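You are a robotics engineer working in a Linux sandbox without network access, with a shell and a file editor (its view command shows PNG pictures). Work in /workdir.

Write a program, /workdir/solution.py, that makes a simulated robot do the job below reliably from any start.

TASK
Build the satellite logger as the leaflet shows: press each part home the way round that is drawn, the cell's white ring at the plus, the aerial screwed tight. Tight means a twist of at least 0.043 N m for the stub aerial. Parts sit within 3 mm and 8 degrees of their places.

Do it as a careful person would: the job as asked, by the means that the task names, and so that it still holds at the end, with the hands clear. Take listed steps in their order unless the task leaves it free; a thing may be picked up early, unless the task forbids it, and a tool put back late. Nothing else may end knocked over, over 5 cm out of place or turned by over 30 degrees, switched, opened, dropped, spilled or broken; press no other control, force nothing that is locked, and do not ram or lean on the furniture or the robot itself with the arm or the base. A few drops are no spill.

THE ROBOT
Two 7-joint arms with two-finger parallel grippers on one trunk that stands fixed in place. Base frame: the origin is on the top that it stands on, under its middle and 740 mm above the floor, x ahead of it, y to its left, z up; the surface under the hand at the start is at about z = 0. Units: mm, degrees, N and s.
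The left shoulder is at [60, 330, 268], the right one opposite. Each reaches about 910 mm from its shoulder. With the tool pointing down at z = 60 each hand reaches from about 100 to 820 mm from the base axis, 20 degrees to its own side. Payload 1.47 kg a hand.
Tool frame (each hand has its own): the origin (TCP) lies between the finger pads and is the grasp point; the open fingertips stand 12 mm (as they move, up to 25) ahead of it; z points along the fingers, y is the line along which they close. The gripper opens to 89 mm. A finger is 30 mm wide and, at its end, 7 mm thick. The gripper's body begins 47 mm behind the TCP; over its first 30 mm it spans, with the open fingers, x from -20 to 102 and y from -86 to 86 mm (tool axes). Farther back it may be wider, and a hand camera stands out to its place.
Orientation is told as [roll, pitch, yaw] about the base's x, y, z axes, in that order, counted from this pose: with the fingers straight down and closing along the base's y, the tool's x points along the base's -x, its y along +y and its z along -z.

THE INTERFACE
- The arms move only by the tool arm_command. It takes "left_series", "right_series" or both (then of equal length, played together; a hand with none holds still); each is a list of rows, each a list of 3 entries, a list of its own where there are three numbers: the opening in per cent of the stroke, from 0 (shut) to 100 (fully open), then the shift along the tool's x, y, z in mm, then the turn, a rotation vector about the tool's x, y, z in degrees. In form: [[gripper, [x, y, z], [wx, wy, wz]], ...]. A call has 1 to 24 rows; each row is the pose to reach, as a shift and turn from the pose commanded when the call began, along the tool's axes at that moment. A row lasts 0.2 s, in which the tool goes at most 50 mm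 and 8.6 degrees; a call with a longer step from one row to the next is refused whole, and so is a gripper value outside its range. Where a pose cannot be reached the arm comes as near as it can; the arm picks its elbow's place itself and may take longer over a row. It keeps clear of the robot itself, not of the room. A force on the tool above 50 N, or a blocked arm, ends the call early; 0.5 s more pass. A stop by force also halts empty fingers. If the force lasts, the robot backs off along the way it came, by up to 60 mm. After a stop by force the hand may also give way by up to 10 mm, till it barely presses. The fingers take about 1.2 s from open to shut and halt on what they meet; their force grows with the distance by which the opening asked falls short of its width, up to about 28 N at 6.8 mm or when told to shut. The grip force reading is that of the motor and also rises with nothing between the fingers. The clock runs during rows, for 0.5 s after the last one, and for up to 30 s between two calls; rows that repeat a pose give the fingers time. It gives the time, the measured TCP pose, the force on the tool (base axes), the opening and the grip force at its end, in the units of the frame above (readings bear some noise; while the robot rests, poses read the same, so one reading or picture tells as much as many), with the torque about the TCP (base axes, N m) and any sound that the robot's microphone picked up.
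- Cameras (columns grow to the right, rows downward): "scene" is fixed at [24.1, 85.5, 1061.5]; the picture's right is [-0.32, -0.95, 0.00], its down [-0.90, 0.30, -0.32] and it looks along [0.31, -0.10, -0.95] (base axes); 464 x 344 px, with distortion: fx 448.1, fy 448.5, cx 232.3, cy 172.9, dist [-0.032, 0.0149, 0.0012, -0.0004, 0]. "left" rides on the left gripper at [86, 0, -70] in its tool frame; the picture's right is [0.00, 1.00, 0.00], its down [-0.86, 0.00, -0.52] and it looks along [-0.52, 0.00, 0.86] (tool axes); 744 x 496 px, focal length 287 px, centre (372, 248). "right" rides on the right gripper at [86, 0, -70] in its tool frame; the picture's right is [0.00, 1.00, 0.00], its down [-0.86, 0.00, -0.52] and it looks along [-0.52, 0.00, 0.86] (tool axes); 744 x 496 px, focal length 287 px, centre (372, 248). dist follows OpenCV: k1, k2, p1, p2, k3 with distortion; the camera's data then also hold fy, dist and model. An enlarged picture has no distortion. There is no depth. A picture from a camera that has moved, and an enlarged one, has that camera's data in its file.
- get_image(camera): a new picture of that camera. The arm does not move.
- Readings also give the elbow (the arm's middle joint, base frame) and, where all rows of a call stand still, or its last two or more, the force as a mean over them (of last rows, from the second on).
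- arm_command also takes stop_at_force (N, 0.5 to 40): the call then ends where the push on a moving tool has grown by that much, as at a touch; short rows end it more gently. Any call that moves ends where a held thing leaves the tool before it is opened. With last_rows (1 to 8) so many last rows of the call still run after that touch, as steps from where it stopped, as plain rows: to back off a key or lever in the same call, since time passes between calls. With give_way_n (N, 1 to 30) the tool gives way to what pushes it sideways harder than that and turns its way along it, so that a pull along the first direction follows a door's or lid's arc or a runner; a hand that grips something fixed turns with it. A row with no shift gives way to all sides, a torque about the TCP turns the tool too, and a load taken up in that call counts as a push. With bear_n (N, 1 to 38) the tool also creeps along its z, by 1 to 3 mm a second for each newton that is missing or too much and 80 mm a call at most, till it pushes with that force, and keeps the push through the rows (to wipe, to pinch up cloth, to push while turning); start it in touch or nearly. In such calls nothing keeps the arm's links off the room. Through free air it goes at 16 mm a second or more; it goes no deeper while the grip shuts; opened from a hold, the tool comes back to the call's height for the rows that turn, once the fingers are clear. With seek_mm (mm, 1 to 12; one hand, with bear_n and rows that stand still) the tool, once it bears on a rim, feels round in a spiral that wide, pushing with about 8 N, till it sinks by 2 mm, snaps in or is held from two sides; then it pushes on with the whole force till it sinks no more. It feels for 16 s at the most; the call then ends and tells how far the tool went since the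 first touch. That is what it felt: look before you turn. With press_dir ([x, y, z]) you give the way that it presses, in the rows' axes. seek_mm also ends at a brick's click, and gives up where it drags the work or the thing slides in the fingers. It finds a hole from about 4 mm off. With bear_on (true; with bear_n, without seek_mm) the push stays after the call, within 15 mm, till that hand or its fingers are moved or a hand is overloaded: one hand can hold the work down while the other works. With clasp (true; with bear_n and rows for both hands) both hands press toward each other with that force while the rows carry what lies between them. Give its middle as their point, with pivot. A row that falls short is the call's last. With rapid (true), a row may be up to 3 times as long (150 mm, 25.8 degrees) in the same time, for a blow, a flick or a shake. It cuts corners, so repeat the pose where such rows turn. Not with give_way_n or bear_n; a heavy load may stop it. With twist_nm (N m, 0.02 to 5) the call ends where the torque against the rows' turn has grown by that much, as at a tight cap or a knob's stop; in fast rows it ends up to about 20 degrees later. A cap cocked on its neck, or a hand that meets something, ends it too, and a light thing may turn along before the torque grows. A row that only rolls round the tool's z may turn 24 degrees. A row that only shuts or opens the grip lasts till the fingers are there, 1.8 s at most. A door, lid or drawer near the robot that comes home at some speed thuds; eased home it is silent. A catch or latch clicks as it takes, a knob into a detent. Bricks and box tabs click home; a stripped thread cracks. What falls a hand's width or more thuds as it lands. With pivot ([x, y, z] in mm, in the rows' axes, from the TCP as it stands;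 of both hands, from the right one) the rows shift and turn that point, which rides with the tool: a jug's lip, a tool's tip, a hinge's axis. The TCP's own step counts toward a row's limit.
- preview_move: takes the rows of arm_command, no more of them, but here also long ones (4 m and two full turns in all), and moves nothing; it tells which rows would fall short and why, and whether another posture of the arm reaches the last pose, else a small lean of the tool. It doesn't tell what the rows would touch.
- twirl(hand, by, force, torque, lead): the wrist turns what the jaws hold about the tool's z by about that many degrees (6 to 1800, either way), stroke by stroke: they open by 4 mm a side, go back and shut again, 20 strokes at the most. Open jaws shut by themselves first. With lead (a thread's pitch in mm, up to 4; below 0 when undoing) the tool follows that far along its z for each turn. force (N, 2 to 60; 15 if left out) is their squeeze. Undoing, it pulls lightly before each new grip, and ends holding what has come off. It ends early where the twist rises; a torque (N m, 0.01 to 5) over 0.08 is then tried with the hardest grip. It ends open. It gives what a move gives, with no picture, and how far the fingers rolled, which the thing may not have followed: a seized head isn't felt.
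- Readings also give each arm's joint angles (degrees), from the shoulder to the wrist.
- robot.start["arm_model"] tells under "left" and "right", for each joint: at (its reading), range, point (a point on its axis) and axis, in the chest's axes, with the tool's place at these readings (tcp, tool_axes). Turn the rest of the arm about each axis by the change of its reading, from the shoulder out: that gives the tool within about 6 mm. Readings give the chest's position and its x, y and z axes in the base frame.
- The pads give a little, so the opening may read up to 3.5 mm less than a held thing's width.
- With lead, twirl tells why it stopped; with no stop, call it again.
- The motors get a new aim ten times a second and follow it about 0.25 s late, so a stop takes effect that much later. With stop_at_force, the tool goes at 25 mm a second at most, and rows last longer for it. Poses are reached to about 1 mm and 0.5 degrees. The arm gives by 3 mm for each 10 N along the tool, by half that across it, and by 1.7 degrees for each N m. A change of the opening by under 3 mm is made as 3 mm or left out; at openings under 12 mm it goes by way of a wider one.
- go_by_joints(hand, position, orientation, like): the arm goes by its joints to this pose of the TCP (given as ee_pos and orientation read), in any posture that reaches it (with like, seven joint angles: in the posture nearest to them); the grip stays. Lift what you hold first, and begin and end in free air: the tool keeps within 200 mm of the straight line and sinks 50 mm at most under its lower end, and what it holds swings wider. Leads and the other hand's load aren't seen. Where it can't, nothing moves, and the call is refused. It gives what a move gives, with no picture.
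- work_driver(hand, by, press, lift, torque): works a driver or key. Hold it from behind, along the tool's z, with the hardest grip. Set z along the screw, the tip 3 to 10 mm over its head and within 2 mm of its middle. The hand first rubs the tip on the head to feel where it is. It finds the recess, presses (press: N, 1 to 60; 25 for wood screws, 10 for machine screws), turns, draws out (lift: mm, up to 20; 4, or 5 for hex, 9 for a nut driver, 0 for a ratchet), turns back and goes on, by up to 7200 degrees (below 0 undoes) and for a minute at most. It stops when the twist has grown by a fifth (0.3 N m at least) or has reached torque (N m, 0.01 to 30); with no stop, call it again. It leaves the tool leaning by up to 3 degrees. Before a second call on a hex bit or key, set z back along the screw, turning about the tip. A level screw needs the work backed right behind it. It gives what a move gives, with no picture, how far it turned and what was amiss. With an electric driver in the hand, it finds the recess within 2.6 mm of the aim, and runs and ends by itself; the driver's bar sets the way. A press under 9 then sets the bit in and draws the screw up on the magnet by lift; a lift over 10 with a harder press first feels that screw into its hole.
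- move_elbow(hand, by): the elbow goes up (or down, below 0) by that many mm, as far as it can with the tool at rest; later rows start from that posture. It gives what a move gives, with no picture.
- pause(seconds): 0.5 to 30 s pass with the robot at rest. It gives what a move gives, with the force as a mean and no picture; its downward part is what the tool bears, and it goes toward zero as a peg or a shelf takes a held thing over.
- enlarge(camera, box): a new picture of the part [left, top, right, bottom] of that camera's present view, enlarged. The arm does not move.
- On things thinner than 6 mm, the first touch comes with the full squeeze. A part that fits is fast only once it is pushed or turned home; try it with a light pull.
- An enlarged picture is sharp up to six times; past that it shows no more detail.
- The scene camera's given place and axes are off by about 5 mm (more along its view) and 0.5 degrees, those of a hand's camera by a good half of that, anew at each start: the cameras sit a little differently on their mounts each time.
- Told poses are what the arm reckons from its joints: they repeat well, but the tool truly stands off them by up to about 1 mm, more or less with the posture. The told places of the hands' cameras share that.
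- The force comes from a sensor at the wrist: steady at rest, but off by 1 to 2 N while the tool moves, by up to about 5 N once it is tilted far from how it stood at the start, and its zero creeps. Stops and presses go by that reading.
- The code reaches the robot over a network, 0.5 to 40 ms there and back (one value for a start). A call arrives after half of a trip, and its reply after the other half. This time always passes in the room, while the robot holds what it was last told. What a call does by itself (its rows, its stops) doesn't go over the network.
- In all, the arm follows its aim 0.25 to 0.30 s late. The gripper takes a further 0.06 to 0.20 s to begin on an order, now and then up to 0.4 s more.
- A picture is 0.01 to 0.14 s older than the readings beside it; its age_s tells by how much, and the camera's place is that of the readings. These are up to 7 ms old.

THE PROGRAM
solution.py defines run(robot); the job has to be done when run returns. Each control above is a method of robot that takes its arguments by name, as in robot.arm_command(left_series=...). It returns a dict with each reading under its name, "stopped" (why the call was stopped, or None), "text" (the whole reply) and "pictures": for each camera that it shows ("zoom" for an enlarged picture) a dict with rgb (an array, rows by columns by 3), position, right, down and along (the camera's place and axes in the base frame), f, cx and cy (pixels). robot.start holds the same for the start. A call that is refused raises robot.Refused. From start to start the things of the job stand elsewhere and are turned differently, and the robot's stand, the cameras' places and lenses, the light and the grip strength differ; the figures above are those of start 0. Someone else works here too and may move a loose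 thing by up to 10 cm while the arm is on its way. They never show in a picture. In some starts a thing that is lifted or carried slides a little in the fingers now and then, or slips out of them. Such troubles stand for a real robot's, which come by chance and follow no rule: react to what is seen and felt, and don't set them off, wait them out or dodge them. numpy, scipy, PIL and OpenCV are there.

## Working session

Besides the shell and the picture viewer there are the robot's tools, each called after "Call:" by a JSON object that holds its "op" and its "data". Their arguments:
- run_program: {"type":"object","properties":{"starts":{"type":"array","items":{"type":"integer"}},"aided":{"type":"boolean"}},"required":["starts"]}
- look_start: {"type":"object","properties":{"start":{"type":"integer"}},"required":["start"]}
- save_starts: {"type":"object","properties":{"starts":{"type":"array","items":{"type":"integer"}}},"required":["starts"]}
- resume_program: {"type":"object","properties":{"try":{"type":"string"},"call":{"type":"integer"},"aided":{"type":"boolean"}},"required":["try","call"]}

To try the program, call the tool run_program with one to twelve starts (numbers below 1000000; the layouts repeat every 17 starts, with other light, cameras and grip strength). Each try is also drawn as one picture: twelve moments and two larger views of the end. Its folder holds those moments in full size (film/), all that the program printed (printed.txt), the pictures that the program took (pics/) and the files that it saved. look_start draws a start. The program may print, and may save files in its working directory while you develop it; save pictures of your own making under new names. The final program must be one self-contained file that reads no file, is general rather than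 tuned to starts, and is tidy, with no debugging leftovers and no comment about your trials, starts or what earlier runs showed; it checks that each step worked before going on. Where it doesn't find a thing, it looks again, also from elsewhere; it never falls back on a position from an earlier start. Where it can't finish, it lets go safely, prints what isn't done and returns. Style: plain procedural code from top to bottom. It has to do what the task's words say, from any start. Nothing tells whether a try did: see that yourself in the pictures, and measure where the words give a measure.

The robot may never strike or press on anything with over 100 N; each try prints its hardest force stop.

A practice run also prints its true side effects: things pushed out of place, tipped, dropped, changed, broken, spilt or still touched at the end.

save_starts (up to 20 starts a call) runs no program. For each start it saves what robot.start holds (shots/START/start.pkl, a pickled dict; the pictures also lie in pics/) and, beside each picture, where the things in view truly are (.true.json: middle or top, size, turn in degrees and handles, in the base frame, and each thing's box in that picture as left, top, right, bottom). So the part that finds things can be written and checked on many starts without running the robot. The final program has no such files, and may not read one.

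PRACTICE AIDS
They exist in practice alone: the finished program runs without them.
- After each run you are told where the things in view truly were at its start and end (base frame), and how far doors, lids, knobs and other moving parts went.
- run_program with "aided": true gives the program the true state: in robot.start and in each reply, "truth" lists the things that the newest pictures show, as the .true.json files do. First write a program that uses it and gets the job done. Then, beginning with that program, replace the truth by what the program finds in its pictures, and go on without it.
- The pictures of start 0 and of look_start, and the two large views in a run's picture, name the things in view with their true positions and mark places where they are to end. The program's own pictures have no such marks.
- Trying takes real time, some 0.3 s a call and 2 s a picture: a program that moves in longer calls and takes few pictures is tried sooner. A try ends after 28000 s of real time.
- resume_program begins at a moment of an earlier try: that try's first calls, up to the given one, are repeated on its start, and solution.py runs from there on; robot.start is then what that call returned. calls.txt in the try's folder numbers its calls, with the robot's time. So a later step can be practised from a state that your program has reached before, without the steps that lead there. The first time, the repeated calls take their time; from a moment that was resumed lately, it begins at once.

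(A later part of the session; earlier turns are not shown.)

```bash
cd /workdir && cat dev/vis.py
```

```text
# ---------------------------------------------------------------- solid models

def box(colour, x, y, width, depth, low, high, rim=None, sides=4, taper=1.0):
    """An upright box; rim is the colour of its sides where that differs."""
    return SimpleNamespace(colour=colour, rim=rim or colour, sides=sides, taper=taper,
                           middle=np.array([x, y, (low + high) / 2]), half=np.array([width, depth, high - low]) / 2)


def rod(colour, x, y, diameter, low, high, rim=None, taper=1.0):
    return box(colour, x, y, diameter, diameter, low, high, rim, 24, taper)


def corners_of(solid):
    """The lower and the upper corners of a solid."""
    angles = np.arange(solid.sides) * 2 * np.pi / solid.sides
    ring = np.array([[1, -1], [1, 1], [-1, 1], [-1, -1]]) if solid.sides == 4 else np.c_[np.cos(angles), np.sin(angles)]
    return [solid.middle + solid.half * np.c_[ring * scale, np.full(solid.sides, z)] for scale, z in ((1, -1), (solid.taper, 1))]


def unit(vectors):
    return vectors / (np.linalg.norm(vectors, axis=-1, keepdims=True) + 1e-12)


def spread(length, spacing):
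    count = max(1, int(round(length / spacing)))
    return (np.arange(count) + 0.5) / count


def build(solids, spacing):
    """A model: the planes of each solid, and sample points along the edges and on the faces.

    An edge row holds the point, the direction, the normals of both faces and their colour numbers.
    A face row holds the point, the normal, the area and the colour number.
    """
    planes, edges, faces = [], [], []
    for index, solid in enumerate(solids):
        cap, rim, height = 2 * index, 2 * index + 1, 2 * solid.half[2]
        lower, upper = corners_of(solid)
        normals = unit(np.cross(np.roll(lower, -1, axis=0) - lower, upper - lower))
        planes.append((np.vstack([normals, UP, -UP]), np.r_[(normals * lower).sum(1), upper[0, 2], -lower[0, 2]] - 0.01))
        for k, normal in enumerate(normals):
            following = (k + 1) % solid.sides
            for ring, out in ((upper, UP), (lower, -UP)):
                run = ring[following] - ring[k]
                edges += [np.r_[ring[k] + t * run, unit(run), normal, out, rim, cap] for t in spread(np.linalg.norm(run), spacing)]
            if height > 1:
                rise, length = upper[k] - lower[k], np.linalg.norm(run)
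                edges += [np.r_[lower[k] + t * rise, unit(rise), normal, normals[k - 1], rim, rim] for t in spread(height, spacing)]
                spots = [lower[k] + t * rise + s * run * (1 + t * (solid.taper - 1))
                         for s in spread(length, 2 * spacing) for t in spread(height, 2 * spacing)]
                faces += [np.r_[spot, normal, length * height / len(spots), rim] for spot in spots]
        xs, ys = (2 * spread(2 * half, 2 * spacing) - 1 for half in solid.half[:2])
        for scale, z in ((1, -1), (solid.taper, 1)):
            area = 4 * solid.half[0] * solid.half[1] * scale ** 2 / len(xs) / len(ys)
            faces += [np.r_[solid.middle + solid.half * (x * scale, y * scale, z), z * UP, area, cap]
                      for x in xs for y in ys if solid.sides == 4 or np.hypot(x, y) < 1]
    corners = np.vstack([ring for solid in solids for ring in corners_of(solid)])
    model = SimpleNamespace(solids=solids, planes=planes, edges=np.array(edges), faces=np.array(faces),
                            colours=np.array([(solid.colour, solid.rim) for solid in solids]).ravel(),
                            hull=corners[ConvexHull(corners).vertices])
    model.faces = model.faces[~hidden(model, model.faces[:, :3], model.faces[:, :3] + 0.3 * model.faces[:, 3:6])]
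    return model


def hidden(model, points, eye):
    """Which of the points a solid of the model hides from the eye."""
    result = np.zeros(len(points), bool)
    for normal, offset in model.planes:
        rate = (eye - points) @ normal.T
        rate[np.abs(rate) < 1e-9] = 1e-9
        t = (offset - points @ normal.T) / rate
        enter = np.where(rate < 0, t, 0).max(1).clip(0)
        result |= np.where(rate > 0, t, 1).min(1).clip(None, 1) > enter
    return result


# ---------------------------------------------------------------- pictures

def project(view, points):
    """Array positions (column, row) and depths of points in the base frame."""
    local = (points - view.pose[:3, 3]) @ view.pose[:3, :3]
    depth = np.maximum(local[..., 2], 1e-3)
    return view.f * local[..., :2] / depth[..., None] + view.centre, depth


def inside(view, pixels, margin=0):
    rows, columns = view.rgb.shape[:2]
    return (pixels >= margin).all(-1) & (pixels[..., 0] <= columns - 1 - margin) & (pixels[..., 1] <= rows - 1 - margin)


def sample(image, pixels, mode=cv2.INTER_LINEAR):
    return cv2.remap(image, pixels.astype(np.float32), None, mode, borderMode=cv2.BORDER_REPLICATE)


def blocked(view, points, blockers):
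    """Which of the points other things (pairs of model and pose) hide in the view."""
    result = np.zeros(len(points), bool)
    for model, T in blockers:
        back = np.linalg.inv(T)
        result |= hidden(model, apply(back, points), apply(back, view.pose[:3, 3]))
    return result


def edge_offsets(model, T, view, reach, blockers):
    """How far the picture's edges lie from the outlines of the model's colours, in mm across the view."""
    eye = apply(np.linalg.inv(T), view.pose[:3, 3])
    edges = model.edges
    first, second = (((eye - edges[:, :3]) * edges[:, k:k + 3]).sum(1) > 0 for k in (6, 9))
    colours = model.colours[edges[:, 12:14].astype(int)]
    pixels, depth = project(view, apply(T, edges[:, :3]))
    keep = (first != second) | (first & (colours[:, 0] != colours[:, 1]))
    keep &= inside(view, pixels, 3 + reach * view.f / np.median(depth))
    keep[keep] = ~hidden(model, edges[keep, :3], eye) & ~blocked(view, apply(T, edges[keep, :3]), view.blockers + blockers)
    if not keep.any():
        return None
    edges, second, colours = edges[keep], second[keep], np.where(second, colours[:, 1], colours[:, 0])[keep]
    normals = unit(np.cross(edges[:, 3:6], eye - edges[:, :3]))
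    outward = (normals * np.where(second[:, None], edges[:, 6:9], edges[:, 9:12])).sum(1)
    normals = (normals * np.sign(outward)[:, None]) @ T[:3, :3].T
    points, steps = apply(T, edges[:, :3]), np.linspace(-1.25, 1.25, 31) * reach
    lines = points[:, None] + steps[:, None] * normals[:, None]
    pixels = project(view, lines)[0]
    way = unit(pixels[:, -1:] - pixels[:, :1])
    slope = sample(view.slopes[0], pixels) * way[..., :1] + sample(view.slopes[1], pixels) * way[..., 1:]
    strength, fitting = np.sqrt((slope ** 2).mean(2)), np.ones(lines.shape[:2])
    for colour in set(colours):
        rows, aside = colours == colour, 0.6 * normals[colours == colour, None]
        if colour in SHADE:
            strength[rows] = (-SHADE[colour] * slope[rows].mean(2)).clip(0)
        else:
            fitting[rows] += (lookup(view, colour, lines[rows] - aside) - lookup(view, colour, lines[rows] + aside)).clip(-0.7)
    left, peak, right = strength[:, :-2], strength[:, 1:-1], strength[:, 2:]
    merit = np.sqrt(peak) * ((peak > left) & (peak >= right)) * (fitting * np.exp(-(steps / reach) ** 2))[:, 1:-1]
    rows, best = np.arange(len(edges)), merit.argmax(1)
    left, peak, right = left[rows, best], peak[rows, best], right[rows, best]
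    fine = (right - left) / np.maximum(2 * (2 * peak - left - right), 1e-6)
    offsets = steps[1:-1][best] + fine.clip(-0.5, 0.5) * (steps[1] - steps[0])
    weights = (merit.max(1) > 0) * peak ** 2 / (peak ** 2 + 9)
    return SimpleNamespace(edges=edges, points=points, normals=normals, offsets=offsets, weights=weights)


def moved(T, step, axes):
    """T shifted, and turned about its own origin, along the given axes."""
    return frame(T[:3, 3] + axes @ step[:3], Rotation.from_rotvec(axes @ step[3:6]).as_matrix() @ T[:3, :3])


def refine(model, T, views, reaches, freedom=(20, 20, 20, 30, 30, 30), axes=np.eye(3), blockers=(), prior=None):
    """Pose at which the model's outlines lie on the edges in the views, and the share of them that do.

    freedom is how far (mm, degrees) the pose is expected to differ from the prior along the axes.
    All outlines may also swell or shrink a little together, and each of several views may shift
    a little by itself, as the arm's readings do.
    """
    prior = T if prior is None else prior
    stiffness = 1 / np.r_[freedom[:3], np.radians(freedom[3:]), 0.06, [0.3 if len(views) > 1 else 1e-3] * 3 * len(views)] ** 2
    drift, share = np.zeros((len(views), 3)), 0.0
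    for reach in reaches:
        blocks, offsets, weights = [], [], []
        for k, view in enumerate(views):
            found = edge_offsets(model, shifted(T, drift[k]), view, reach, list(blockers))
            if found:
                block = np.zeros((len(found.offsets), len(stiffness)))
                block[:, :3] = found.normals @ axes
                block[:, 3:6] = np.cross(found.points - T[:3, 3], found.normals) @ axes
                block[:, 6] = 1
                block[:, 7 + 3 * k:10 + 3 * k] = found.normals
                blocks.append(block)
                offsets.append(found.offsets)
                weights.append(found.weights)
        if not blocks:
            return T, 0.0
        J, offsets, weights = np.vstack(blocks), np.concatenate(offsets), np.concatenate(weights)
        spin = Rotation.from_matrix(T[:3, :3] @ prior[:3, :3].T).as_rotvec()
        so_far = np.r_[(T[:3, 3] - prior[:3, 3]) @ axes, spin @ axes, 0, drift.ravel()]
        step = np.zeros(len(stiffness))
        for width in (0.7, 0.5, 0.35, 0.25, 0.25):
            w = weights / (1 + ((offsets - J @ step) / (width * reach)) ** 2) ** 2 / max(0.4, reach / 2) ** 2
            step = np.linalg.solve((J.T * w) @ J + np.diag(stiffness), (J.T * w) @ offsets - stiffness * so_far)
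        T, drift = moved(T, step, axes), drift + step[7:].reshape(-1, 3)
        share = float(np.mean(weights * (np.abs(offsets - J @ step) < 0.4 * reach)))
    return T, share


SHADE = {"white": 1, "silk": 1, "black": -1, "slate": -1}
PALETTE = {"mat": (125, 145, 158), "table": (175, 171, 160), "navy": (8, 26, 48), "cloth": (35, 85, 135),
           "green": (35, 125, 55), "teal": (35, 122, 84), "red": (150, 18, 4), "purple": (90, 22, 122),
           "blue": (12, 72, 145), "yellow": (140, 110, 4), "gold": (210, 170, 40), "brown": (62, 52, 36),
           "black": (24, 19, 13), "olive": (85, 75, 30), "grey": (55, 48, 42), "slate": (80, 77, 74),
           "metal": (200, 196, 188), "cream": (215, 205, 185), "white": (200, 195, 180)}


def colour_tables():
    """For each colour, how much (-1 to 1) a pixel value speaks for it: over the table, over either, over the mat."""
    density = {}
    for name, rgb in PALETTE.items():
        matt = name in ("mat", "table")
        shade, glare = np.meshgrid(np.linspace(0.3, 1.5, 49), np.r_[0, np.geomspace(0.002, 0.02 if matt else 0.35, 30)])
        weight = (np.exp(-((shade - 1.05) / 0.36) ** 2) + 0.04 if matt else np.exp(-((shade - 0.95) / 0.45) ** 2)) * np.where(glare == 0, 25, 1)
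        pixels = 255 * ((shade[..., None] * rgb / 255) ** 2.2 + glare[..., None]).clip(0, 0.999) ** (1 / 2.2)
        counts = np.histogramdd(pixels.reshape(-1, 3), 43, [(0, 258)] * 3, weights=weight.ravel())[0]
        density[name] = gaussian_filter(counts / counts.sum(), 0.9 if matt else 1.3).ravel()
    for name in ("teal", "brown", "blue"):
        density[name] = 0.65 * density[name] + 0.25 * density["metal"] + 0.05 * (density["gold"] + density["black"])
    density["olive"] = 0.8 * density["olive"] + 0.1 * (density["table"] + density["black"])
    density["glass"] = 0.6 * density["black"] + 0.2 * (density["grey"] + density["metal"])
    density["slate"] += density["black"]
    anything = 1 / 43 ** 3
    floor = np.array([share * density["mat"] + (1 - share) * density["table"] for share in (0.02, 0.5, 0.98)])
    tables = {"floor": np.tanh(np.log((floor + 0.01 * anything) / (2 * anything + 0.5 * density["black"])))}
    for name, own in density.items():
        rest = 0.15 * anything + sum(0.08 * density[other] for other in ("black", "navy", "cloth") if other != name)
        rest = rest + (floor if name != "mat" else 0 * floor + density["table"] + anything)
        tables[name] = (own - rest) / (own + rest)
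    tables["mirror"] = -0.5 * tables["black"].clip(0)
    return {name: table.astype(np.float32).ravel() for name, table in tables.items()}


TABLES = colour_tables()


def white_balance(images):
    """Gains that bring the table and the mat in these images to their colours; under any cast the mat is bluer by a fixed step."""
    pixels = np.vstack([image[::6, ::6].reshape(-1, 3) for image in images]).astype(float)
    pixels = pixels[(pixels.min(1) > 50) & (pixels.max(1) < 250)]
    blueness = np.log(pixels[:, 2] / pixels[:, 0])
    groups = ([np.abs(blueness - level - step) < 0.05 for step in (0, 0.32)] for level in np.arange(-0.9, 0.7, 0.01))
    table, mat = max(groups, key=lambda pair: pair[0].sum() * pair[1].sum())
    ratio = np.vstack([PALETTE["table"] / pixels[table], PALETTE["mat"] / pixels[mat]])
    return np.median(ratio / ratio[:, 1:2], axis=0) * np.median(ratio[:, 1])


def make_view(picture, correction=np.eye(4), gain=1.0, mat=None, blockers=()):
    """A picture with its camera's corrected pose, its gradients and the colour bin of each pixel."""
    axes = np.c_[picture["right"], picture["down"], picture["along"]]
    told = frame(picture["position"], Rotation.from_matrix(axes).as_matrix())
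    smooth = cv2.GaussianBlur(picture["rgb"].astype(np.float32), (0, 0), 0.9)
    view = SimpleNamespace(rgb=picture["rgb"], f=picture["f"], centre=np.array([picture["cx"], picture["cy"]]) - 0.5,
                           told=told, pose=told @ correction, blockers=list(blockers), maps={},
                           slopes=[cv2.Sobel(smooth, -1, dx, 1 - dx, scale=1 / 8) for dx in (1, 0)])
    ground = 1
    if mat is not None:
        rows, columns = np.indices(smooth.shape[:2])
        rays = np.dstack([columns - view.centre[0], rows - view.centre[1], 0 * rows + view.f]) @ view.pose[:3, :3].T
        spots = view.pose[:3, 3] + rays * (view.pose[2, 3] - MAT_TOP / 2) / np.maximum(-rays[..., 2:], 1)
        ground = np.digitize(within_mat(mat, spots), (-6, 6))
    view.balanced = (smooth * gain).clip(0, 255).astype(np.uint8)
    view.bins = (view.balanced // 6 @ np.array([43 * 43, 43, 1]) + ground * 43 ** 3).astype(np.int32)
    return view


def within_mat(mat, points):
    """How far (mm) the points lie inside the mat's outline."""
    return (np.array(MAT_SIZE) / 2 - np.abs(apply(np.linalg.inv(mat), points)[..., :2])).min(-1)


def likeness(view, colour):
    """Image of how much each pixel speaks for the colour."""
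    if colour not in view.maps:
        view.maps[colour] = TABLES[colour][view.bins]
    return view.maps[colour]


def lookup(view, colour, points):
    """The likeness at the places of a 2-D array of points; 0 outside the picture."""
    pixels = project(view, points)[0].clip(-9, 2000).astype(np.float32)
    return cv2.remap(likeness(view, colour), pixels, None, cv2.INTER_LINEAR)


# ---------------------------------------------------------------- finding a model's pose

def visible_faces(model, T, view):
    """For each colour, the model's face points that the view shows and the areas that they cover in it."""
    eye = apply(np.linalg.inv(T), view.pose[:3, 3])
    faces = model.faces[model.faces[:, 3:6] @ eye > 0]
    faces = faces[~hidden(model, faces[:, :3], eye) & ~blocked(view, apply(T, faces[:, :3]), view.blockers)]
    colours = model.colours[faces[:, 7].astype(int)]
    areas = faces[:, 6] * (faces[:, 3:6] @ eye) / np.linalg.norm(eye)
    return [(colour, faces[colours == colour], areas[colours == colour]) for colour in sorted(set(colours) & set(TABLES))]


def agreement(model, poses, views):
    """For each of some poses near the first, the area (mm2) of the model whose colours the views confirm."""
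    poses, score = np.array(poses), np.zeros(len(poses))
    for view in views:
        sight = unit(np.einsum("kji,kj->ki", poses[:, :3, :3], view.pose[:3, 3] - poses[:, :3, 3]))
        for colour, faces, _ in visible_faces(model, poses[0], view):
            points = faces[:, :3] @ poses[:, :3, :3].transpose(0, 2, 1) + poses[:, None, :3, 3]
            score += (lookup(view, colour, points) * (sight @ faces[:, 3:6].T).clip(0)) @ faces[:, 6]
    return score / len(views)


def search(model, views, place, rotations, lifts, cell, radius):
    """For each rotation, the best pose of the model standing within radius of a place; the best come first."""
    size = next_fast_len(int(2 * (radius + np.ptp(model.hull, axis=0).max() * 0.7) / cell), real=True)
    plane = place[2] + np.mean(lifts) + np.ptp(model.hull[:, 2]) / 2
    steps = ((np.arange(3 * size) - 1) / 3 - size // 2) * cell
    grid = np.dstack(np.broadcast_arrays(place[0] + steps[:, None], place[1] + steps[None], plane))
    spectra = [{colour: rfft2(cv2.resize(lookup(view, colour, grid), (size, size), interpolation=cv2.INTER_AREA))
                for colour in set(model.colours) & set(TABLES)} for view in views]
    waves = np.dstack(np.meshgrid(np.fft.fftfreq(size), np.fft.rfftfreq(size), indexing="ij"))
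    rays = np.array([(place[0], place[1], plane) - view.pose[:3, 3] for view in views])
    parallax = np.array([[np.exp(-2j * np.pi * waves @ ray[:2] / ray[2] * lift / cell) for ray in rays] for lift in lifts])
    shifts = (np.arange(size) - size // 2) * cell
    outside = np.hypot(shifts[:, None], shifts[None]) > radius
    found = []
    for R in rotations:
        hull = model.hull @ R.T
        T = frame(place - np.r_[hull[:, :2].mean(0), hull[:, 2].min()], R)
        products = np.zeros(parallax.shape[1:], complex)
        for product, view, spectrum in zip(products, views, spectra):
            eye = view.pose[:3, 3]
            for colour, faces, areas in visible_faces(model, T, view):
                ray = apply(T, faces[:, :3]) - eye
                cells = np.round((eye[:2] + ray[:, :2] * (plane - eye[2]) / ray[:, 2:] - place[:2]) / cell).astype(int) % size
                product += spectrum[colour] * rfft2(np.bincount(cells @ [size, 1], areas, size * size).reshape(size, size)).conj()
        scores = np.where(outside, -np.inf, irfft2((parallax * products).sum(1), (size, size)))
        k, i, j = np.unravel_index(scores.argmax(), scores.shape)
        found.append((scores.max() / len(views), shifted(T, [shifts[i], shifts[j], lifts[k]])))
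    return sorted(found, key=lambda entry: -entry[0])


def polish(model, T, views, scatter, rounds=6):
    """The pose near T whose colours agree best, by rounds of random trials; scatter is in mm and degrees."""
    random, scatter = np.random.default_rng(0), np.r_[scatter[:3], np.radians(scatter[3:])]
    for _ in range(rounds):
        steps = random.normal(size=(120, 6)) * scatter
        steps[0] = 0
        poses = np.tile(T, (len(steps), 1, 1))
        poses[:, :3, :3] = Rotation.from_rotvec(steps[:, 3:]).as_matrix() @ T[:3, :3]
        poses[:, :3, 3] += steps[:, :3]
        best = steps[np.argsort(-agreement(model, poses, views))[:12]]
        T, scatter = moved(T, best.mean(0), np.eye(3)), 0.3 * scatter + 0.7 * np.sqrt((best ** 2).mean(0))
    return T
```

```bash
cd /workdir && cat dev/kin.py dev/models.py dev/world.py
```

```text
import numpy as np
import cv2
from functools import cache
from itertools import product
from types import SimpleNamespace
from scipy.fft import irfft2, next_fast_len, rfft2
from scipy.ndimage import gaussian_filter
from scipy.optimize import least_squares
from scipy.spatial import ConvexHull
from scipy.spatial.distance import cdist
from scipy.spatial.transform import Rotation

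HANDS = ("left", "right")
SIDE = {"left": 1, "right": -1}
W = SimpleNamespace()


def frame(position=(0, 0, 0), rotation=None):
    T = np.eye(4)
    T[:3, 3] = position
    if rotation is not None:
        T[:3, :3] = rotation
    return T


def turn(axis, degrees):
    """Rotation matrix about "x", "y" or "z"."""
    return Rotation.from_euler(axis, degrees, degrees=True).as_matrix()


def apply(T, points):
    return np.asarray(points, float) @ T[:3, :3].T + T[:3, 3]


def shifted(T, shift):
    return frame(T[:3, 3] + shift, T[:3, :3])


def about(point, R):
    """The turn by R about a point."""
    return frame(point - R @ point, R)


def nudge(T, step):
    """T moved in its own axes by three shifts (mm) and a rotation vector (rad)."""
    return T @ frame(step[:3], Rotation.from_rotvec(step[3:]).as_matrix())


def step_between(A, B):
    D = np.linalg.inv(A) @ B
    return np.r_[D[:3, 3], Rotation.from_matrix(D[:3, :3]).as_rotvec()]


def angle_between(a, b):
    return np.degrees(np.arctan2(np.linalg.norm(np.cross(a, b)), np.dot(a, b)))


UP = np.array([0.0, 0.0, 1.0])
DOWN = np.diag([-1.0, 1.0, -1.0])


def pointing_down(position, yaw):
    return frame(position, turn("z", yaw) @ DOWN)


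def call(name, **arguments):
    reply = getattr(W.robot, name)(**arguments)
    W.readings.update(reply)
    W.snapped |= "snap" in reply["text"]
    return reply


def tool(hand):
    angles = W.readings[hand + "_orientation"]
    return frame(W.readings[hand + "_ee_pos"], turn("xyz", angles) @ DOWN)


def joints(hand):
    return np.array(W.readings[hand + "_joint angles"], float)


def forward(hand, q):
    """Tool pose, Jacobian and the joints' places at these joint angles."""
    model = W.robot.start["arm_model"][hand]
    T = frame(W.robot.start["chest position"])
    points, axes = [], []
    for point, axis, change in zip(model["point"], model["axis"], np.radians(q - model["at"])):
        points.append(apply(T, point))
        axes.append(T[:3, :3] @ axis)
        T = T @ about(point, cv2.Rodrigues(np.array(axis) / np.linalg.norm(axis) * change)[0])
    u, _, vt = np.linalg.svd(np.array(model["tool_axes"]).T)
    T = T @ frame(model["tcp"], u @ vt)
    return T, np.hstack([np.cross(axes, T[:3, 3] - points), axes]).T, np.array(points)


def inverse(hand, T, q):
    """Joint angles for a tool pose with the elbow up, found from q; None if out of reach."""
    q = np.array(q, float)
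    scale = np.array([1, 1, 1, 300, 300, 300])
    for _ in range(40):
        now, J, _ = forward(hand, q)
        spin = cv2.Rodrigues(T[:3, :3] @ now[:3, :3].T)[0].ravel()
        error = np.r_[np.r_[T[:3, 3] - now[:3, 3], spin] * scale, -np.radians(q[2]) * 300]
        if np.linalg.norm(error) < 0.5:
            return q
        J = np.vstack([J * scale[:, None], np.eye(7)[2] * 300])
        step = np.degrees(np.linalg.solve(J.T @ J + 100 * np.eye(7), J.T @ error))
        q += step * min(1, 25 / np.abs(step).max())
    return None


def bearing(hand, position):
    return np.degrees(np.arctan2(position[1] - 330 * SIDE[hand], position[0] - 60))


def posture(hand, T):
    """The natural joint angles for a tool pose; None if out of reach."""
    azimuth = bearing(hand, T[:3, 3])
    level = Rotation.align_vectors([[0, 0, -1]], [T[:3, 2]])[0].as_matrix() @ T[:3, 0]
    wrist = SIDE[hand] * (np.degrees(np.arctan2(level[1], level[0])) - azimuth)
    q = inverse(hand, T, [-SIDE[hand] * azimuth, 0, 0, 120, 0, 60, wrist])
    if q is not None:
        q[6] = (q[6] + 180) % 360 - 180
    return q


# ---------------------------------------------------------------- the kit

MAT_SIZE = (280, 780)
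MAT_TOP = 8.0
BOARD_TOP = 31.5
SOCKET_TOP = 9.1
# module: its place on the carrier, the size of its circuit board and the size of its socket
MODULES = {"receiver": (-30, 23, 28, 34, 23.8, 9.4), "controller": (-82, 25, 21, 52, 9.4, 44.2),
           "radio": (66, 7, 22, 32, 9.4, 26.4), "sensor": (20, 13, 17.8, 22, 16.2, 9.4),
           "display": (-22, -39, 35.3, 33.4, 28.9, 9.4), "memory": (-82, -43, 24, 30, 21.3, 9.4),
           "charger": (82, -45, 19.7, 24.3, 18.7, 9.4), "encoder": (32, -41, 22, 30, 9.4, 21.3)}


def carrier_solids():
    solids = [box("navy", 0, 0, 250, 158, -1.6, -0.03, "olive")]
    for x, y, width, depth, socket_width, socket_depth in MODULES.values():
        width, depth = np.ceil([width, depth]) + 1.7
        solids.append(box("white", x, y, socket_width, socket_depth, 0, SOCKET_TOP))
        for s in (-0.5, 0.5):
            solids += [box("silk", x + s * width, y, 0.7, depth, -0.03, 0.03), box("silk", x, y + s * depth, width, 0.7, -0.03, 0.03)]
    solids += [box("green", x, 65, 19.5, 12.7, 0, SOCKET_TOP) for x in (-112, -66)]
    solids += [box("gold", 104, 21, 9.8, 9.8, 0, 7), rod("gold", 104, 21, 6.4, 7, 13.5), box("grey", 42, 59, 72.6, 25, 0, 2.5)]
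    for s in (-1, 1):
        solids.append(box("grey", 42 + 35.4 * s, 59, 1.8, 25, 2.5, 19))
        solids += [box("grey", 42 + 26.2 * s, 59 + y, 16.6, 1.5, 2.5, 14.7) for y in (-11.7, 11.7)]
    return solids


def module_solids(name, colour, fittings, thickness=1.6):
    _, _, width, depth, socket_width, socket_depth = MODULES[name]
    return [box(colour, 0, 0, width, depth, 0, thickness, colour if colour == "cream" else "olive"),
            box("black", 0, 0, socket_width - 4.2, socket_depth - 4.2, -8.3, 0)] + fittings


def part_solids():
    return {
        "terminal": [box("green", 0, 0, 16.9, 12.8, 0, 12.9), box("green", 0, 0, 15.1, 8, -7.5, 0),
                     *[rod("metal", x, 1.55, 3.9, 12.9, 13) for x in (-5.1, 0, 5.1)],
                     *[box("slate", x, -6.45, 3.3, 0.1, 2.85, 7.7) for x in (-5.1, 0, 5.1)]],
        "cell": [rod("purple", 0, 0, 18.4, -32.2, 24.5), rod("cream", 0, 0, 18.4, 24.5, 31.8)],
        "receiver": module_solids("receiver", "cream", [box("cream", 0, 2, 22, 22, 4, 8, "black", taper=0.82)]),
        "controller": module_solids("controller", "teal", [
            box("metal", 0, 24.1, 8.2, 6.7, 1.1, 4), rod("black", 0, -1.7, 7, 1.1, 2)], 1.1),
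        "radio": module_solids("radio", "red", [box("metal", 0, 4.5, 16, 18, 1.6, 4.5, "red")]),
        "sensor": module_solids("sensor", "brown", [
            box("gold", 7.6, 5.2, 2.4, 10, 1.6, 1.7), box("gold", -7.6, -4.6, 2.4, 10, 1.6, 1.7),
            box("gold", 3.2, 7.7, 3.4, 3.4, 1.6, 1.7), box("gold", -3.4, 9.3, 3, 1.5, 1.6, 1.7),
            box("gold", -3, -4.3, 1.5, 3, 1.6, 1.7)]),
        "display": module_solids("display", "blue", [
            box("glass", 0, -0.6, 34.2, 23.5, 0.9, 2.7), box("olive", 0.3, -14, 12.5, 3.4, 0.9, 1.5)], 0.9),
        "memory": module_solids("memory", "purple", [
            box("metal", 0, 5, 15, 15, 1.6, 3.6, "purple"), box("black", 0, -7, 6, 3.5, 1.6, 2.8),
            box("black", 0, 13.7, 11, 2.4, 1.6, 2.8)]),
        "charger": module_solids("charger", "teal", [
            box("metal", 0, -9.2, 6.6, 5.7, 1.6, 4.2), box("black", 4.3, 4.7, 3.6, 5, 1.6, 3)]),
        "encoder": module_solids("encoder", "yellow", [
            box("metal", 0, 0, 12, 13, 1.6, 7.6), rod("metal", 0, 0, 9.5, 7.6, 11), rod("metal", 0, 0, 6, 11, 23),
            box("black", 0, 10.5, 13, 4.8, 1.6, 5.5)]),
        "knob": [rod("mirror", 0, 0, 15.5, 0, 15.9), rod("slate", 0, 0, 13.6, 15.9, 16)],
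        "aerial": [rod("gold", 0, 0, 12.4, 0, 9.2), rod("black", 0, 0, 12.2, 9.2, 28), rod("black", 0, 0, 12, 27, 52.5, taper=0.66)]}


def gripper_solids(opening):
    """The pads, the backs of the fingers, and then the rest of the hand, in the tool's frame."""
    tip, gap = fingertip(opening), opening / 2
    return ([box("black", 0, s * (gap + 3.5), 31, 7, tip - 39, tip) for s in (-1, 1)]
            + [box("black", 0, s * (gap + 10), 16, 6, tip - 39, tip - 6) for s in (-1, 1)]
            + [box("black", 0, s * (gap + 19), 32, 30, -60, tip - 35) for s in (-1, 1)]
            + [box("black", 4, 0, 54, max(110, opening + 104), -82, -36), box("black", -8, 0, 104, 110, -150, -80),
               box("black", 92, 0, 40, 34, -110, -78), box("black", 94, 0, 22, 34, -78, -64)])


def fingertip(opening):
    """How far the fingertips stand ahead of the TCP."""
    return np.sqrt(55 ** 2 - (opening / 2 - 8.9) ** 2) - 29.4


MAT = build([box("mat", 0, 0, *MAT_SIZE, 0, MAT_TOP)], 5)
LABEL = build([box("yellow", -127.5, -329, 14, 85, MAT_TOP - 0.1, MAT_TOP)], 20)
CARRIER = build(carrier_solids(), 1.2)
CARRIER_ROUGH = build([solid for solid in carrier_solids() if solid.colour != "silk"], 2.5)
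CARRIER_FITTINGS = build(CARRIER_ROUGH.solids[1:], 20)
CARRIER_FOOT = build([box("black", 0, 0, 266, 172, -BOARD_TOP, -8)], 20)


def make_part(name, solids, held_by=0):
    """A part's model; it is gripped by one of its solids."""
    part = build(solids, 0.7)
    part.name, part.rough, part.grip, part.round = name, build(solids, 1.2), solids[held_by], solids[0].sides > 4
    low, high = part.hull.min(0), part.hull.max(0)
    part.size, part.bounds = (high - low).max(), SimpleNamespace(middle=(low + high) / 2, half=(high - low) / 2)
    part.middle = np.average([solid.middle for solid in solids], axis=0, weights=[solid.half.prod() for solid in solids])
    return part


PARTS = {name: make_part(name, solids, int(name == "aerial")) for name, solids in part_solids().items()}
CUP = build([rod("black", 0, 0, 26.3, 0, 7.3)], 5)
AERIAL_IN_CUP = make_part("aerial", PARTS["aerial"].solids + CUP.solids)
# The leaflet's steps: the part, its seat on the carrier, and how far it goes in from its first touch.
STEPS = ([("terminal", frame([x, 65, 9.8]), 7) for x in (-112, -66)]
         + [("cell", frame([42, 59, 12], turn("y", 90)), 10)]
         + [(name, frame([*MODULES[name][:2], 10.6]), 6.8) for name in MODULES]
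         + [("knob", frame([*MODULES["encoder"][:2], 22.2]), 9.5), ("aerial", frame([104, 21, 7]), 7.5)])


# ---------------------------------------------------------------- the workplace as height maps of 1 mm cells

CORNER = np.array([-250, -950])
CELLS = (1050, 1900)
TALL = 50
GRID = np.dstack([*(np.indices(CELLS) + CORNER[:, None, None]), np.zeros(CELLS)]).astype(np.float32)


def cells(points):
    index = (points[..., :2] - CORNER + 0.5).astype(int)
    return index[..., 0].clip(0, CELLS[0] - 1), index[..., 1].clip(0, CELLS[1] - 1)


def window(place, radius):
    """The cells of a square round a place."""
    low, high = cells(np.asarray(place) - radius), cells(np.asarray(place) + radius)
    return np.s_[low[0]:high[0], low[1]:high[1]]


def grown(image, radius):
    return cv2.dilate(image, cv2.getStructuringElement(cv2.MORPH_ELLIPSE, (2 * radius + 1,) * 2))


def filled(shape, pixels):
    """Mask of the convex outline round some array positions (column, row)."""
    outline = cv2.convexHull(np.round(pixels.clip(-9999, 9999) * 16).astype(np.int32))
    return cv2.fillConvexPoly(np.zeros(shape, np.uint8), outline, 1, shift=4)


def footprint(points, margin):
    """A window of cells, and the mask in it of the outline round the points."""
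    area = window(points.mean(0), np.ptp(points[:, :2], axis=0).max() + margin)
    mask = filled(GRID[area].shape[:2], (points - GRID[area][0, 0])[:, 1::-1])
    return area, grown(mask, margin) > 0


def stamp(heights, model, T, margin=0):
    for solid in model.solids:
        corners = apply(T, np.vstack(corners_of(solid)))
        area, mask = footprint(corners, margin)
        heights[area] = np.maximum(heights[area], mask * corners[:, 2].max())


def map_fixed_things():
    """Heights of the mat, the leaflet, the walls, the shelf, the robot's feet and the carrier with what sits on it."""
    ahead, aside, _ = np.moveaxis(apply(np.linalg.inv(W.mat), GRID), -1, 0)
    W.floor = MAT_TOP * (within_mat(W.mat, GRID) > 0)
    behind, along, _ = np.moveaxis(apply(np.linalg.inv(W.leaflet), GRID), -1, 0)
    heights = np.maximum(W.floor, (behind * 1.37).clip(0, 265) * (np.abs(along) < 235))
    heights[(aside < -670) | (ahead > 390) | ((aside > 565) & (ahead > 45))] = 700
    for x, y, radius, height in ROBOT_FEET:
        heights = np.maximum(heights, height * (np.hypot(GRID[..., 0] - x, GRID[..., 1] - y) < radius))
    W.fixed = heights.astype(np.float32)
    if W.carrier is not None:
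        stamp(W.fixed, CARRIER_FOOT, W.carrier, 1)
        area, mask = footprint(apply(W.carrier, CARRIER_FOOT.hull), 1)
        W.floor[area][mask] = BOARD_TOP
        for part, T in [(CARRIER, np.eye(4))] + W.seated:
            stamp(W.fixed, part, W.carrier @ T)


ROBOT_FEET = [(60, 330, 66, 16), (60, 330, 50, 200), (60, -330, 66, 16), (60, -330, 50, 200), (0, 0, 60, 700)]


def from_above(view, image, area, height):
    """What an image of the view shows on a level plane, cell by cell; 0 where it shows nothing."""
    camera = np.array([[view.f, 0, view.centre[0]], [0, view.f, view.centre[1]], [0, 0, 1]]) @ view.pose[:3, :3].T
    homography = camera @ np.c_[[0, 1, 0], [1, 0, 0], GRID[area][0, 0] + height * UP - view.pose[:3, 3]]
    return cv2.warpPerspective(image, homography, GRID[area].shape[1::-1], flags=cv2.INTER_LINEAR | cv2.WARP_INVERSE_MAP)


def silhouette(model, T, view, margin):
    """Mask of the model in the view, grown by a margin (mm)."""
    mask = np.zeros(view.rgb.shape[:2], np.uint8)
    for solid in model.solids:
        mask |= filled(mask.shape, project(view, apply(T, np.vstack(corners_of(solid))))[0])
    return grown(mask, int(margin * view.f / max(project(view, T[:3, 3])[1], 50))) > 0


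def carve(views, images, area, levels):
    """Heights up to which two views or more show something (1) and none shows past it (-50)."""
    heights, images = np.zeros(GRID[area].shape[:2], np.float32), np.array(images, np.float32)
    for level, following in zip(levels, levels[1:]):
        votes = sum(from_above(view, image, area, level) for view, image in zip(views, images))
        solid = cv2.morphologyEx((votes > 1.5).astype(np.uint8), cv2.MORPH_OPEN, np.ones((5, 5))) > 0
        heights[solid & ((grown(heights, int(following - level)) == level) | (level < 32))] = following
    return heights


def known(view, ignored=()):
    """Mask of what says nothing about loose things: the fingers, the carrier, the flat label."""
    things = view.blockers + [(CARRIER_ROUGH, W.carrier), (CARRIER_FOOT, W.carrier), (LABEL, W.mat), *ignored]
    return np.any([silhouette(model, T, view, 1.5) for model, T in things], axis=0)


def map_low_things(views, area, step, ignored=()):
    """Heights of the parts and nests that lie about: space is taken where no view sees the floor through it."""
    images = [np.select([known(view, ignored), likeness(view, "floor") < 0], [0, 1], -50) for view in views]
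    heights = np.minimum(carve(views, images, area, np.arange(step, 33, step)), W.floor[area] + 22) * (W.fixed[area] <= MAT_TOP)
    W.loose[area] = np.where(W.loose[area] > TALL, W.loose[area], heights)


def map_cloth(views, area):
    """Heights of a heap of cloth; its black folds say nothing."""
    images = [np.select([known(view) | (likeness(view, "black") > 0), likeness(view, "cloth") > 0], [0, 1], -50) for view in views]
    heights = carve(views, images, area, np.arange(16, 160, 10))
    W.loose[area] = heights * (heights > TALL) * (GRID[area][..., 0] > 130) * (W.fixed[area] <= MAT_TOP)
```

```bash
cd /workdir && cat dev/dbg.py dev/drop.py dev/res.py dev/off.py dev/set.py; cat tmp/seg.sh tmp/s.sh tmp/par.sh; cat tmp/l1.py
```

```text
import pickle, time
np.set_printoptions(suppress=True, precision=2, linewidth=200)
NCALL = [0]
PICS = []
def log(*a):
    _print('[%d %.0f]' % (NCALL[0], W.readings.get('t', 0)), *[np.round(x, 2) if isinstance(x, (float, np.floating)) else x for x in a], flush=True, file=LOG)
_print = print
LOG = open('log.txt', 'w')
def print(*a):
    log('PRINT', *a)
    if 'trying again' not in str(a): _print(*a)
def st(h): return 'p %s f %s tq %s w %.1f' % (np.round(tool(h)[:3, 3], 1), np.round(force(h), 1), W.readings[h + '_wrist_torque'], width(h))
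def sb(A, B): return np.round(step_between(A, B) * [1, 1, 1, 57.3, 57.3, 57.3], 1)
def extra(r): return ' | '.join(l for l in r['text'].split('\n') if not l.startswith(('left_', 'right_', 'chest', 't:', 'stops so far', 'left joints', 'right joints')))
_call = call
LAST = []
def call(name, **a):
    try: r = _call(name, **a)
    except W.robot.Refused as e:
        log('   REFUSED', name, str(e)[:400], {k: np.round(v, 0) for k, v in a.items() if k in ('position', 'like')}, joints(a.get('hand', W.active)))
        raise
    NCALL[0] += 1
    e = extra(r) if 'pictures' not in r or not r['pictures'] else ''
    if e or r.get('stopped'): log('   !', name, str(r.get('stopped'))[:110], e[:200] if not r.get('stopped') else '')
    LAST[:] = r.get('truth') or LAST
    return r
_take = take_picture
def take_picture(hand, point=None, radius=None):
    p = _take(hand, point, radius)
    PICS.append(dict({k: v for k, v in p.items() if k not in ('fingers', 'rgb')}, tool=tool(hand), width=width(hand), call=NCALL[0], point=point, truth=[t for t in LAST if 'shirt' not in t['name']], label=getattr(W, 'label', None),
                     jpg=cv2.imencode('.png', p['rgb'])[1]))
    return p
def dump():
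    import resource, os
    log('memory', resource.getrusage(resource.RUSAGE_SELF).ru_maxrss // 1024, 'cpu', time.process_time(), os.cpu_count())
    state = {k: v for k, v in vars(W).items() if k in ('mat', 'carrier', 'leaflet', 'correction', 'gain', 'active', 'opening')}
    state['seated'] = [(p.name, s) for p, s in W.seated]
    state['loose'] = getattr(W, 'loose', np.zeros(1)).astype(np.uint8)
    pickle.dump((state, PICS), open('dump.pkl', 'wb'))

# dev only: lets each part fall once, to practise the recovery
DROPPED, RNG = set(), np.random.default_rng(int(time.time()))
_lift = lift
def lift(hand):
    _lift(hand)
    name, seat, _ = STEPS[len(W.seated)]
    if len(W.seated) in DROPPED or RNG.random() > DROP.get(name, 0.5): return DROPPED.add(len(W.seated))
    DROPPED.add(len(W.seated))
    for _ in range(200):
        t = RNG.uniform(0.1, 1)
        place = (1 - t) * tool(hand)[:3, 3] + t * (W.carrier @ seat)[:3, 3]; place[2] = 130
        T = frame(place, turn('z', RNG.uniform(0, 360)) @ turn('y', RNG.uniform(-50, 50)) @ turn('x', RNG.uniform(-25, 25)) @ DOWN)
        if strain(hand, T) + hand_cost(T, 40) < 3: break
    travel(hand, T)
    log('TEST DROP', name, place, 'over carrier', W.floor[cells(place)] > 10)
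    open_to(hand, width(hand) + 14); open_to(hand, 0)
    raise Trouble('test drop')
DROP = dict(terminal=0.3, cell=0.6, knob=1, aerial=1)

def restore_state(robot):
    W.robot, W.readings, W.snapped = robot, dict(robot.start), False
    vars(W).update(STATE); W.loose = np.zeros(CELLS, np.float32); W.failed, W.looks, W.taken = [], [], []
    W.seated = [(PARTS[n], s) for n, s, _ in STEPS[:DONE]]
    W.calibrated, W.surveys = list(HANDS), 0
    W.opening = {h: width(h) for h in HANDS}
    W.active = min(HANDS, key=lambda h: -np.linalg.norm(tool(h)[:3, 3] - parking_pose(h)[:3, 3]))
    map_fixed_things()
    W.barred = {h: [] for h in HANDS}; W.parked = {h: limbs(h, posture(h, parking_pose(h))) for h in HANDS}

def get_ready(robot):
    restore_state(robot)
    survey()
import sys; sys.path.insert(0,'/workdir/dev')
import numpy as np, cv2
import pickle, time
from scipy.spatial import ConvexHull
from sheet import sheet, rect, gam
np.set_printoptions(suppress=True, precision=2, linewidth=170)
def load(*names):
    for n in names: exec(open(f'/workdir/dev/{n}.py').read(), globals())
def cam(view): return dict(position=view.pose[:3,3], right=view.pose[:3,0], down=view.pose[:3,1], along=view.pose[:3,2], f=view.f, cx=view.centre[0], cy=view.centre[1], rgb=view.rgb)
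def overlay(model,T,view,reach=0.5,crop=None,g=0.7,blockers=()):
    im=gam(view.rgb,g).copy(); f=edge_offsets(model,T,view,reach,list(blockers))
    s=1
    if crop:
        c,d=project(view,T[:3,3]+T[:3,:3]@model.hull.mean(0)); r=crop*view.f/d; s=200/r
        M=np.array([[s,0,200-s*c[0]],[0,s,200-s*c[1]]]); im=cv2.warpAffine(im,M,(400,400),flags=cv2.INTER_CUBIC)
    if f:
        px=project(view,f.points)[0]
        if crop: px=px*s+M[:,2]
        for p,o,w in zip(px,f.offsets,f.weights):
            cv2.circle(im,(int(p[0]*16),int(p[1]*16)),16,(0,255,0) if w>0.4 and abs(o)<0.2 else (255,0,0),-1,cv2.LINE_AA,4)
    return im
def fit_dims(solids, obs, spacing, reach, free, stiff=0.5, drift=0.4, blockers=()):
    """obs: list of [T, views, drift]; free: dict solid index -> string of which among 'xywdlh' may change"""
    model=build(solids,spacing); P=6*len(solids); H=np.eye(P)/stiff**2; g=np.zeros(P)
    mask=np.array([c in free.get(i,'') for i in range(len(solids)) for c in 'xywdlh'])
    res=[]
    for ob in obs:
        T,views=ob[0],ob[1]; n=6+3*len(views); rows=[];o=[];w=[]
        if len(ob)<3: ob.append(np.zeros((len(views),3)))
        for k,v in enumerate(views):
            f=edge_offsets(model,shifted(T,ob[2][k]),v,reach,list(blockers))
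            if not f: continue
            B=np.zeros((len(f.offsets),n+P)); B[:,:3]=f.normals; B[:,3:6]=np.cross(f.points-T[:3,3],f.normals); B[:,6+3*k:9+3*k]=f.normals
            nl=f.normals@T[:3,:3]
            for r,(e,m) in enumerate(zip(f.edges,nl)):
                i=int(e[12])//2; s=solids[i]; a=(e[:3]-s.middle)/s.half
                B[r,n+6*i:n+6*i+6]=[m[0],m[1],m[0]*a[0]/2,m[1]*a[1]/2,m[2]*(1-a[2])/2,m[2]*(1+a[2])/2]
                if s.half[2]<0.3: B[r,n+6*i+4:n+6*i+6]=[0,m[2]]
                if s.sides>4: B[r,n+6*i+2]+=B[r,n+6*i+3]; B[r,n+6*i+3]=0
            rows.append(B);o.append(f.offsets);w.append(f.weights)
        if not rows: continue
        B=np.vstack(rows); B[:,n:]*=mask; o=np.concatenate(o); w=np.concatenate(w)/(1+(o/(0.45*reach))**2)**2/0.3**2
        A=(B.T*w)@B; b=(B.T*w)@o
        A[:n,:n]+=np.diag(np.r_[[1e-3]*6,[1/drift**2 if len(views)>1 else 1e6]*(n-6)]); b[6:n]-=ob[2].ravel()/drift**2
        Ai=np.linalg.inv(A[:n,:n]); H+=A[n:,n:]-A[n:,:n]@Ai@A[:n,n:]; g+=b[n:]-A[n:,:n]@Ai@b[:n]
        res.append((ob,Ai,A[:n,n:],b[:n]))
    d=np.linalg.solve(H,g)
    for ob,Ai,C,b in res:
        st=Ai@(b-C@d); ob[0]=moved(ob[0],st,np.eye(3)); ob[2]=ob[2]+st[6:].reshape(-1,3)
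    for s,e in zip(solids,d.reshape(-1,6)):
        if s.half[2]<0.3: e[4]=e[5]
        if s.sides>4: e[3]=e[2]
        s.middle=s.middle+[e[0],e[1],(e[4]+e[5])/2]; s.half=s.half+[e[2]/2,e[3]/2,(e[5]-e[4])/2]
    return np.abs(d).max()
def show(solids,idx=None):
    for i,s in enumerate(solids):
        if idx is None or i in idx: print(i,s.colour,'rod' if s.sides>4 else 'box',np.round([s.middle[0],s.middle[1],2*s.half[0],2*s.half[1],s.middle[2]-s.half[2],s.middle[2]+s.half[2]],2))
def restore(run,start):
    state,pics=pickle.load(open(f'/workdir/runs/{run}_start{start}/dump.pkl','rb'))
    W.robot=SimpleNamespace(start=pickle.load(open(f'/workdir/shots/{start%17}/start.pkl','rb'))); W.readings=dict(W.robot.start)
    vars(W).update(state); W.loose=W.loose.astype(np.float32); W.seated=[]; W.failed=[]; W.looks=[]; W.taken=[]; W.shifts=0; map_fixed_things(); W.barred={h:[] for h in HANDS}; W.parked={h:limbs(h,posture(h,parking_pose(h))) for h in HANDS}
    for p in pics: p['rgb']=cv2.imdecode(p['jpg'],1); p['fingers']=(gripper(round(p['width'])),p['tool'])
    return pics
def ALL(*more): load('kin','vis','models','world','mot','plan','eye',*more)
def heat(area=None):
    area=area or np.s_[230:830,int(W.mat[1,3]+950-620):int(W.mat[1,3]+950+560)]
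    return cv2.applyColorMap((np.sqrt(np.maximum(W.loose,W.fixed*(W.fixed>8))[area]/170).clip(0,1)*255).astype(np.uint8)[::-1,::-1],cv2.COLORMAP_TURBO)[...,::-1]
exec(open('/workdir/dev/off.py').read()); ALL('find')
import glob
def log(*a): pass
def short(n): return ([k for k in ('controller','display','receiver','sensor','memory','radio','charg','encoder','terminal','knob','aerial','cell') if k in n] or [''])[0].replace('charg','charger')
def layout(k):
    """restores layout k; gives [(name, truth, pictures)] in the order of the steps"""
    s=34+k; run=glob.glob(f'/workdir/runs/03[567]_start{s}')[0].split('/')[-1][:3]
    pics=restore(run,s); n=[i for i,p in enumerate(pics) if p['point'] is None]
    W.views=[view_of(pics[i]) for i in n]; items={}
    for p in pics:
        if p['label']: items.setdefault(str(p['label']),(short(p['label']['name']),p['label'],[]))[2].append(p)
    return sorted(items.values(),key=lambda it:list(PARTS).index(it[0]))
def scenes(k):
    """yields (part, pose, seat) step by step with the maps as they would be"""
    S=pickle.load(open(f'/workdir/tmp/scenes{k%2}.pkl','rb'))[k]; s=34+k
    restore(glob.glob(f'/workdir/runs/03[567]_start{s}')[0].split('/')[-1][:3],s); W.active="left"; W.loose=S[0].astype(np.float32); S=S[1:]
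    for (n,T,c,patch),(name,seat,entry) in zip(S,STEPS):
        assert n==name
        W.loose[window(c,45)]=patch; W.shifts=0; W.failed=[]
        yield PARTS[n],T,W.carrier@seat
        W.seated.append((PARTS[n],seat)); map_fixed_things()
#!/bin/bash
# tmp/seg.sh RUN_startS from to [exclude] [width]
awk -v a=$2 -v b=$3 '{n=substr($1,2)+0} n>=a&&n<=b' /workdir/runs/$1/log.txt | grep -vE "${4:-press|eased|\] carrier}" | sed -E 's/ +/ /g; s/\[ /[/g; s/; trying again//' | cut -c1-${5:-140}
#!/bin/bash
# summary of runs: tmp/s.sh 030
for d in /workdir/runs/$1_start${2:-*}; do echo "== $d"; grep -E "PRINT|enter |DONE|stopped|twists|survey" $d/log.txt | sed -E 's/ +/ /g; s/; trying again//; s/PRINT //' | cut -c1-150 | awk '/DONE/{printf " DONE\n"; next} {printf "%s | ", $0} END{print ""}'; done
#!/bin/bash
# run a test on both halves of the layouts: tmp/par.sh tmp/g1.py args
export OMP_NUM_THREADS=1 OPENBLAS_NUM_THREADS=1; f=$1; shift
python3 $f 0 "$@" > tmp/o0.txt 2>&1 & python3 $f 1 "$@" > tmp/o1.txt 2>&1; wait; cat tmp/o0.txt tmp/o1.txt | sort -n -s -k1,1
exec(open('dev/off.py').read()); ALL('find')
def log(*a): pass
pics=restore('040',83); W.seated=[(PARTS[n],s) for n,s,_ in STEPS[:12]]; map_fixed_things()
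part=PARTS['aerial']; ims=[]
cl=[p for p in pics if p['point'] is not None and np.linalg.norm(p['point'][:2]-[277,-68])<25 and p['call']>1100]
for k in range(0,len(cl),3):
    V=[view_of(p) for p in cl[k:k+3]]; g=cl[k]['point']-10*UP
    P,sh=fit(part,V,g,26); print(cl[k]['call'],apply(P,part.middle),P[:3,2],sh,colour_share(part,P,V))
    ims+=[overlay(part,P,v,0.6,45) for v in V]
    ims.append(cv2.resize(((likeness(V[0],'black')+1)*127).astype(np.uint8),(400,400)))
sheet(ims,'tmp/o.png',4,(360,360))
```

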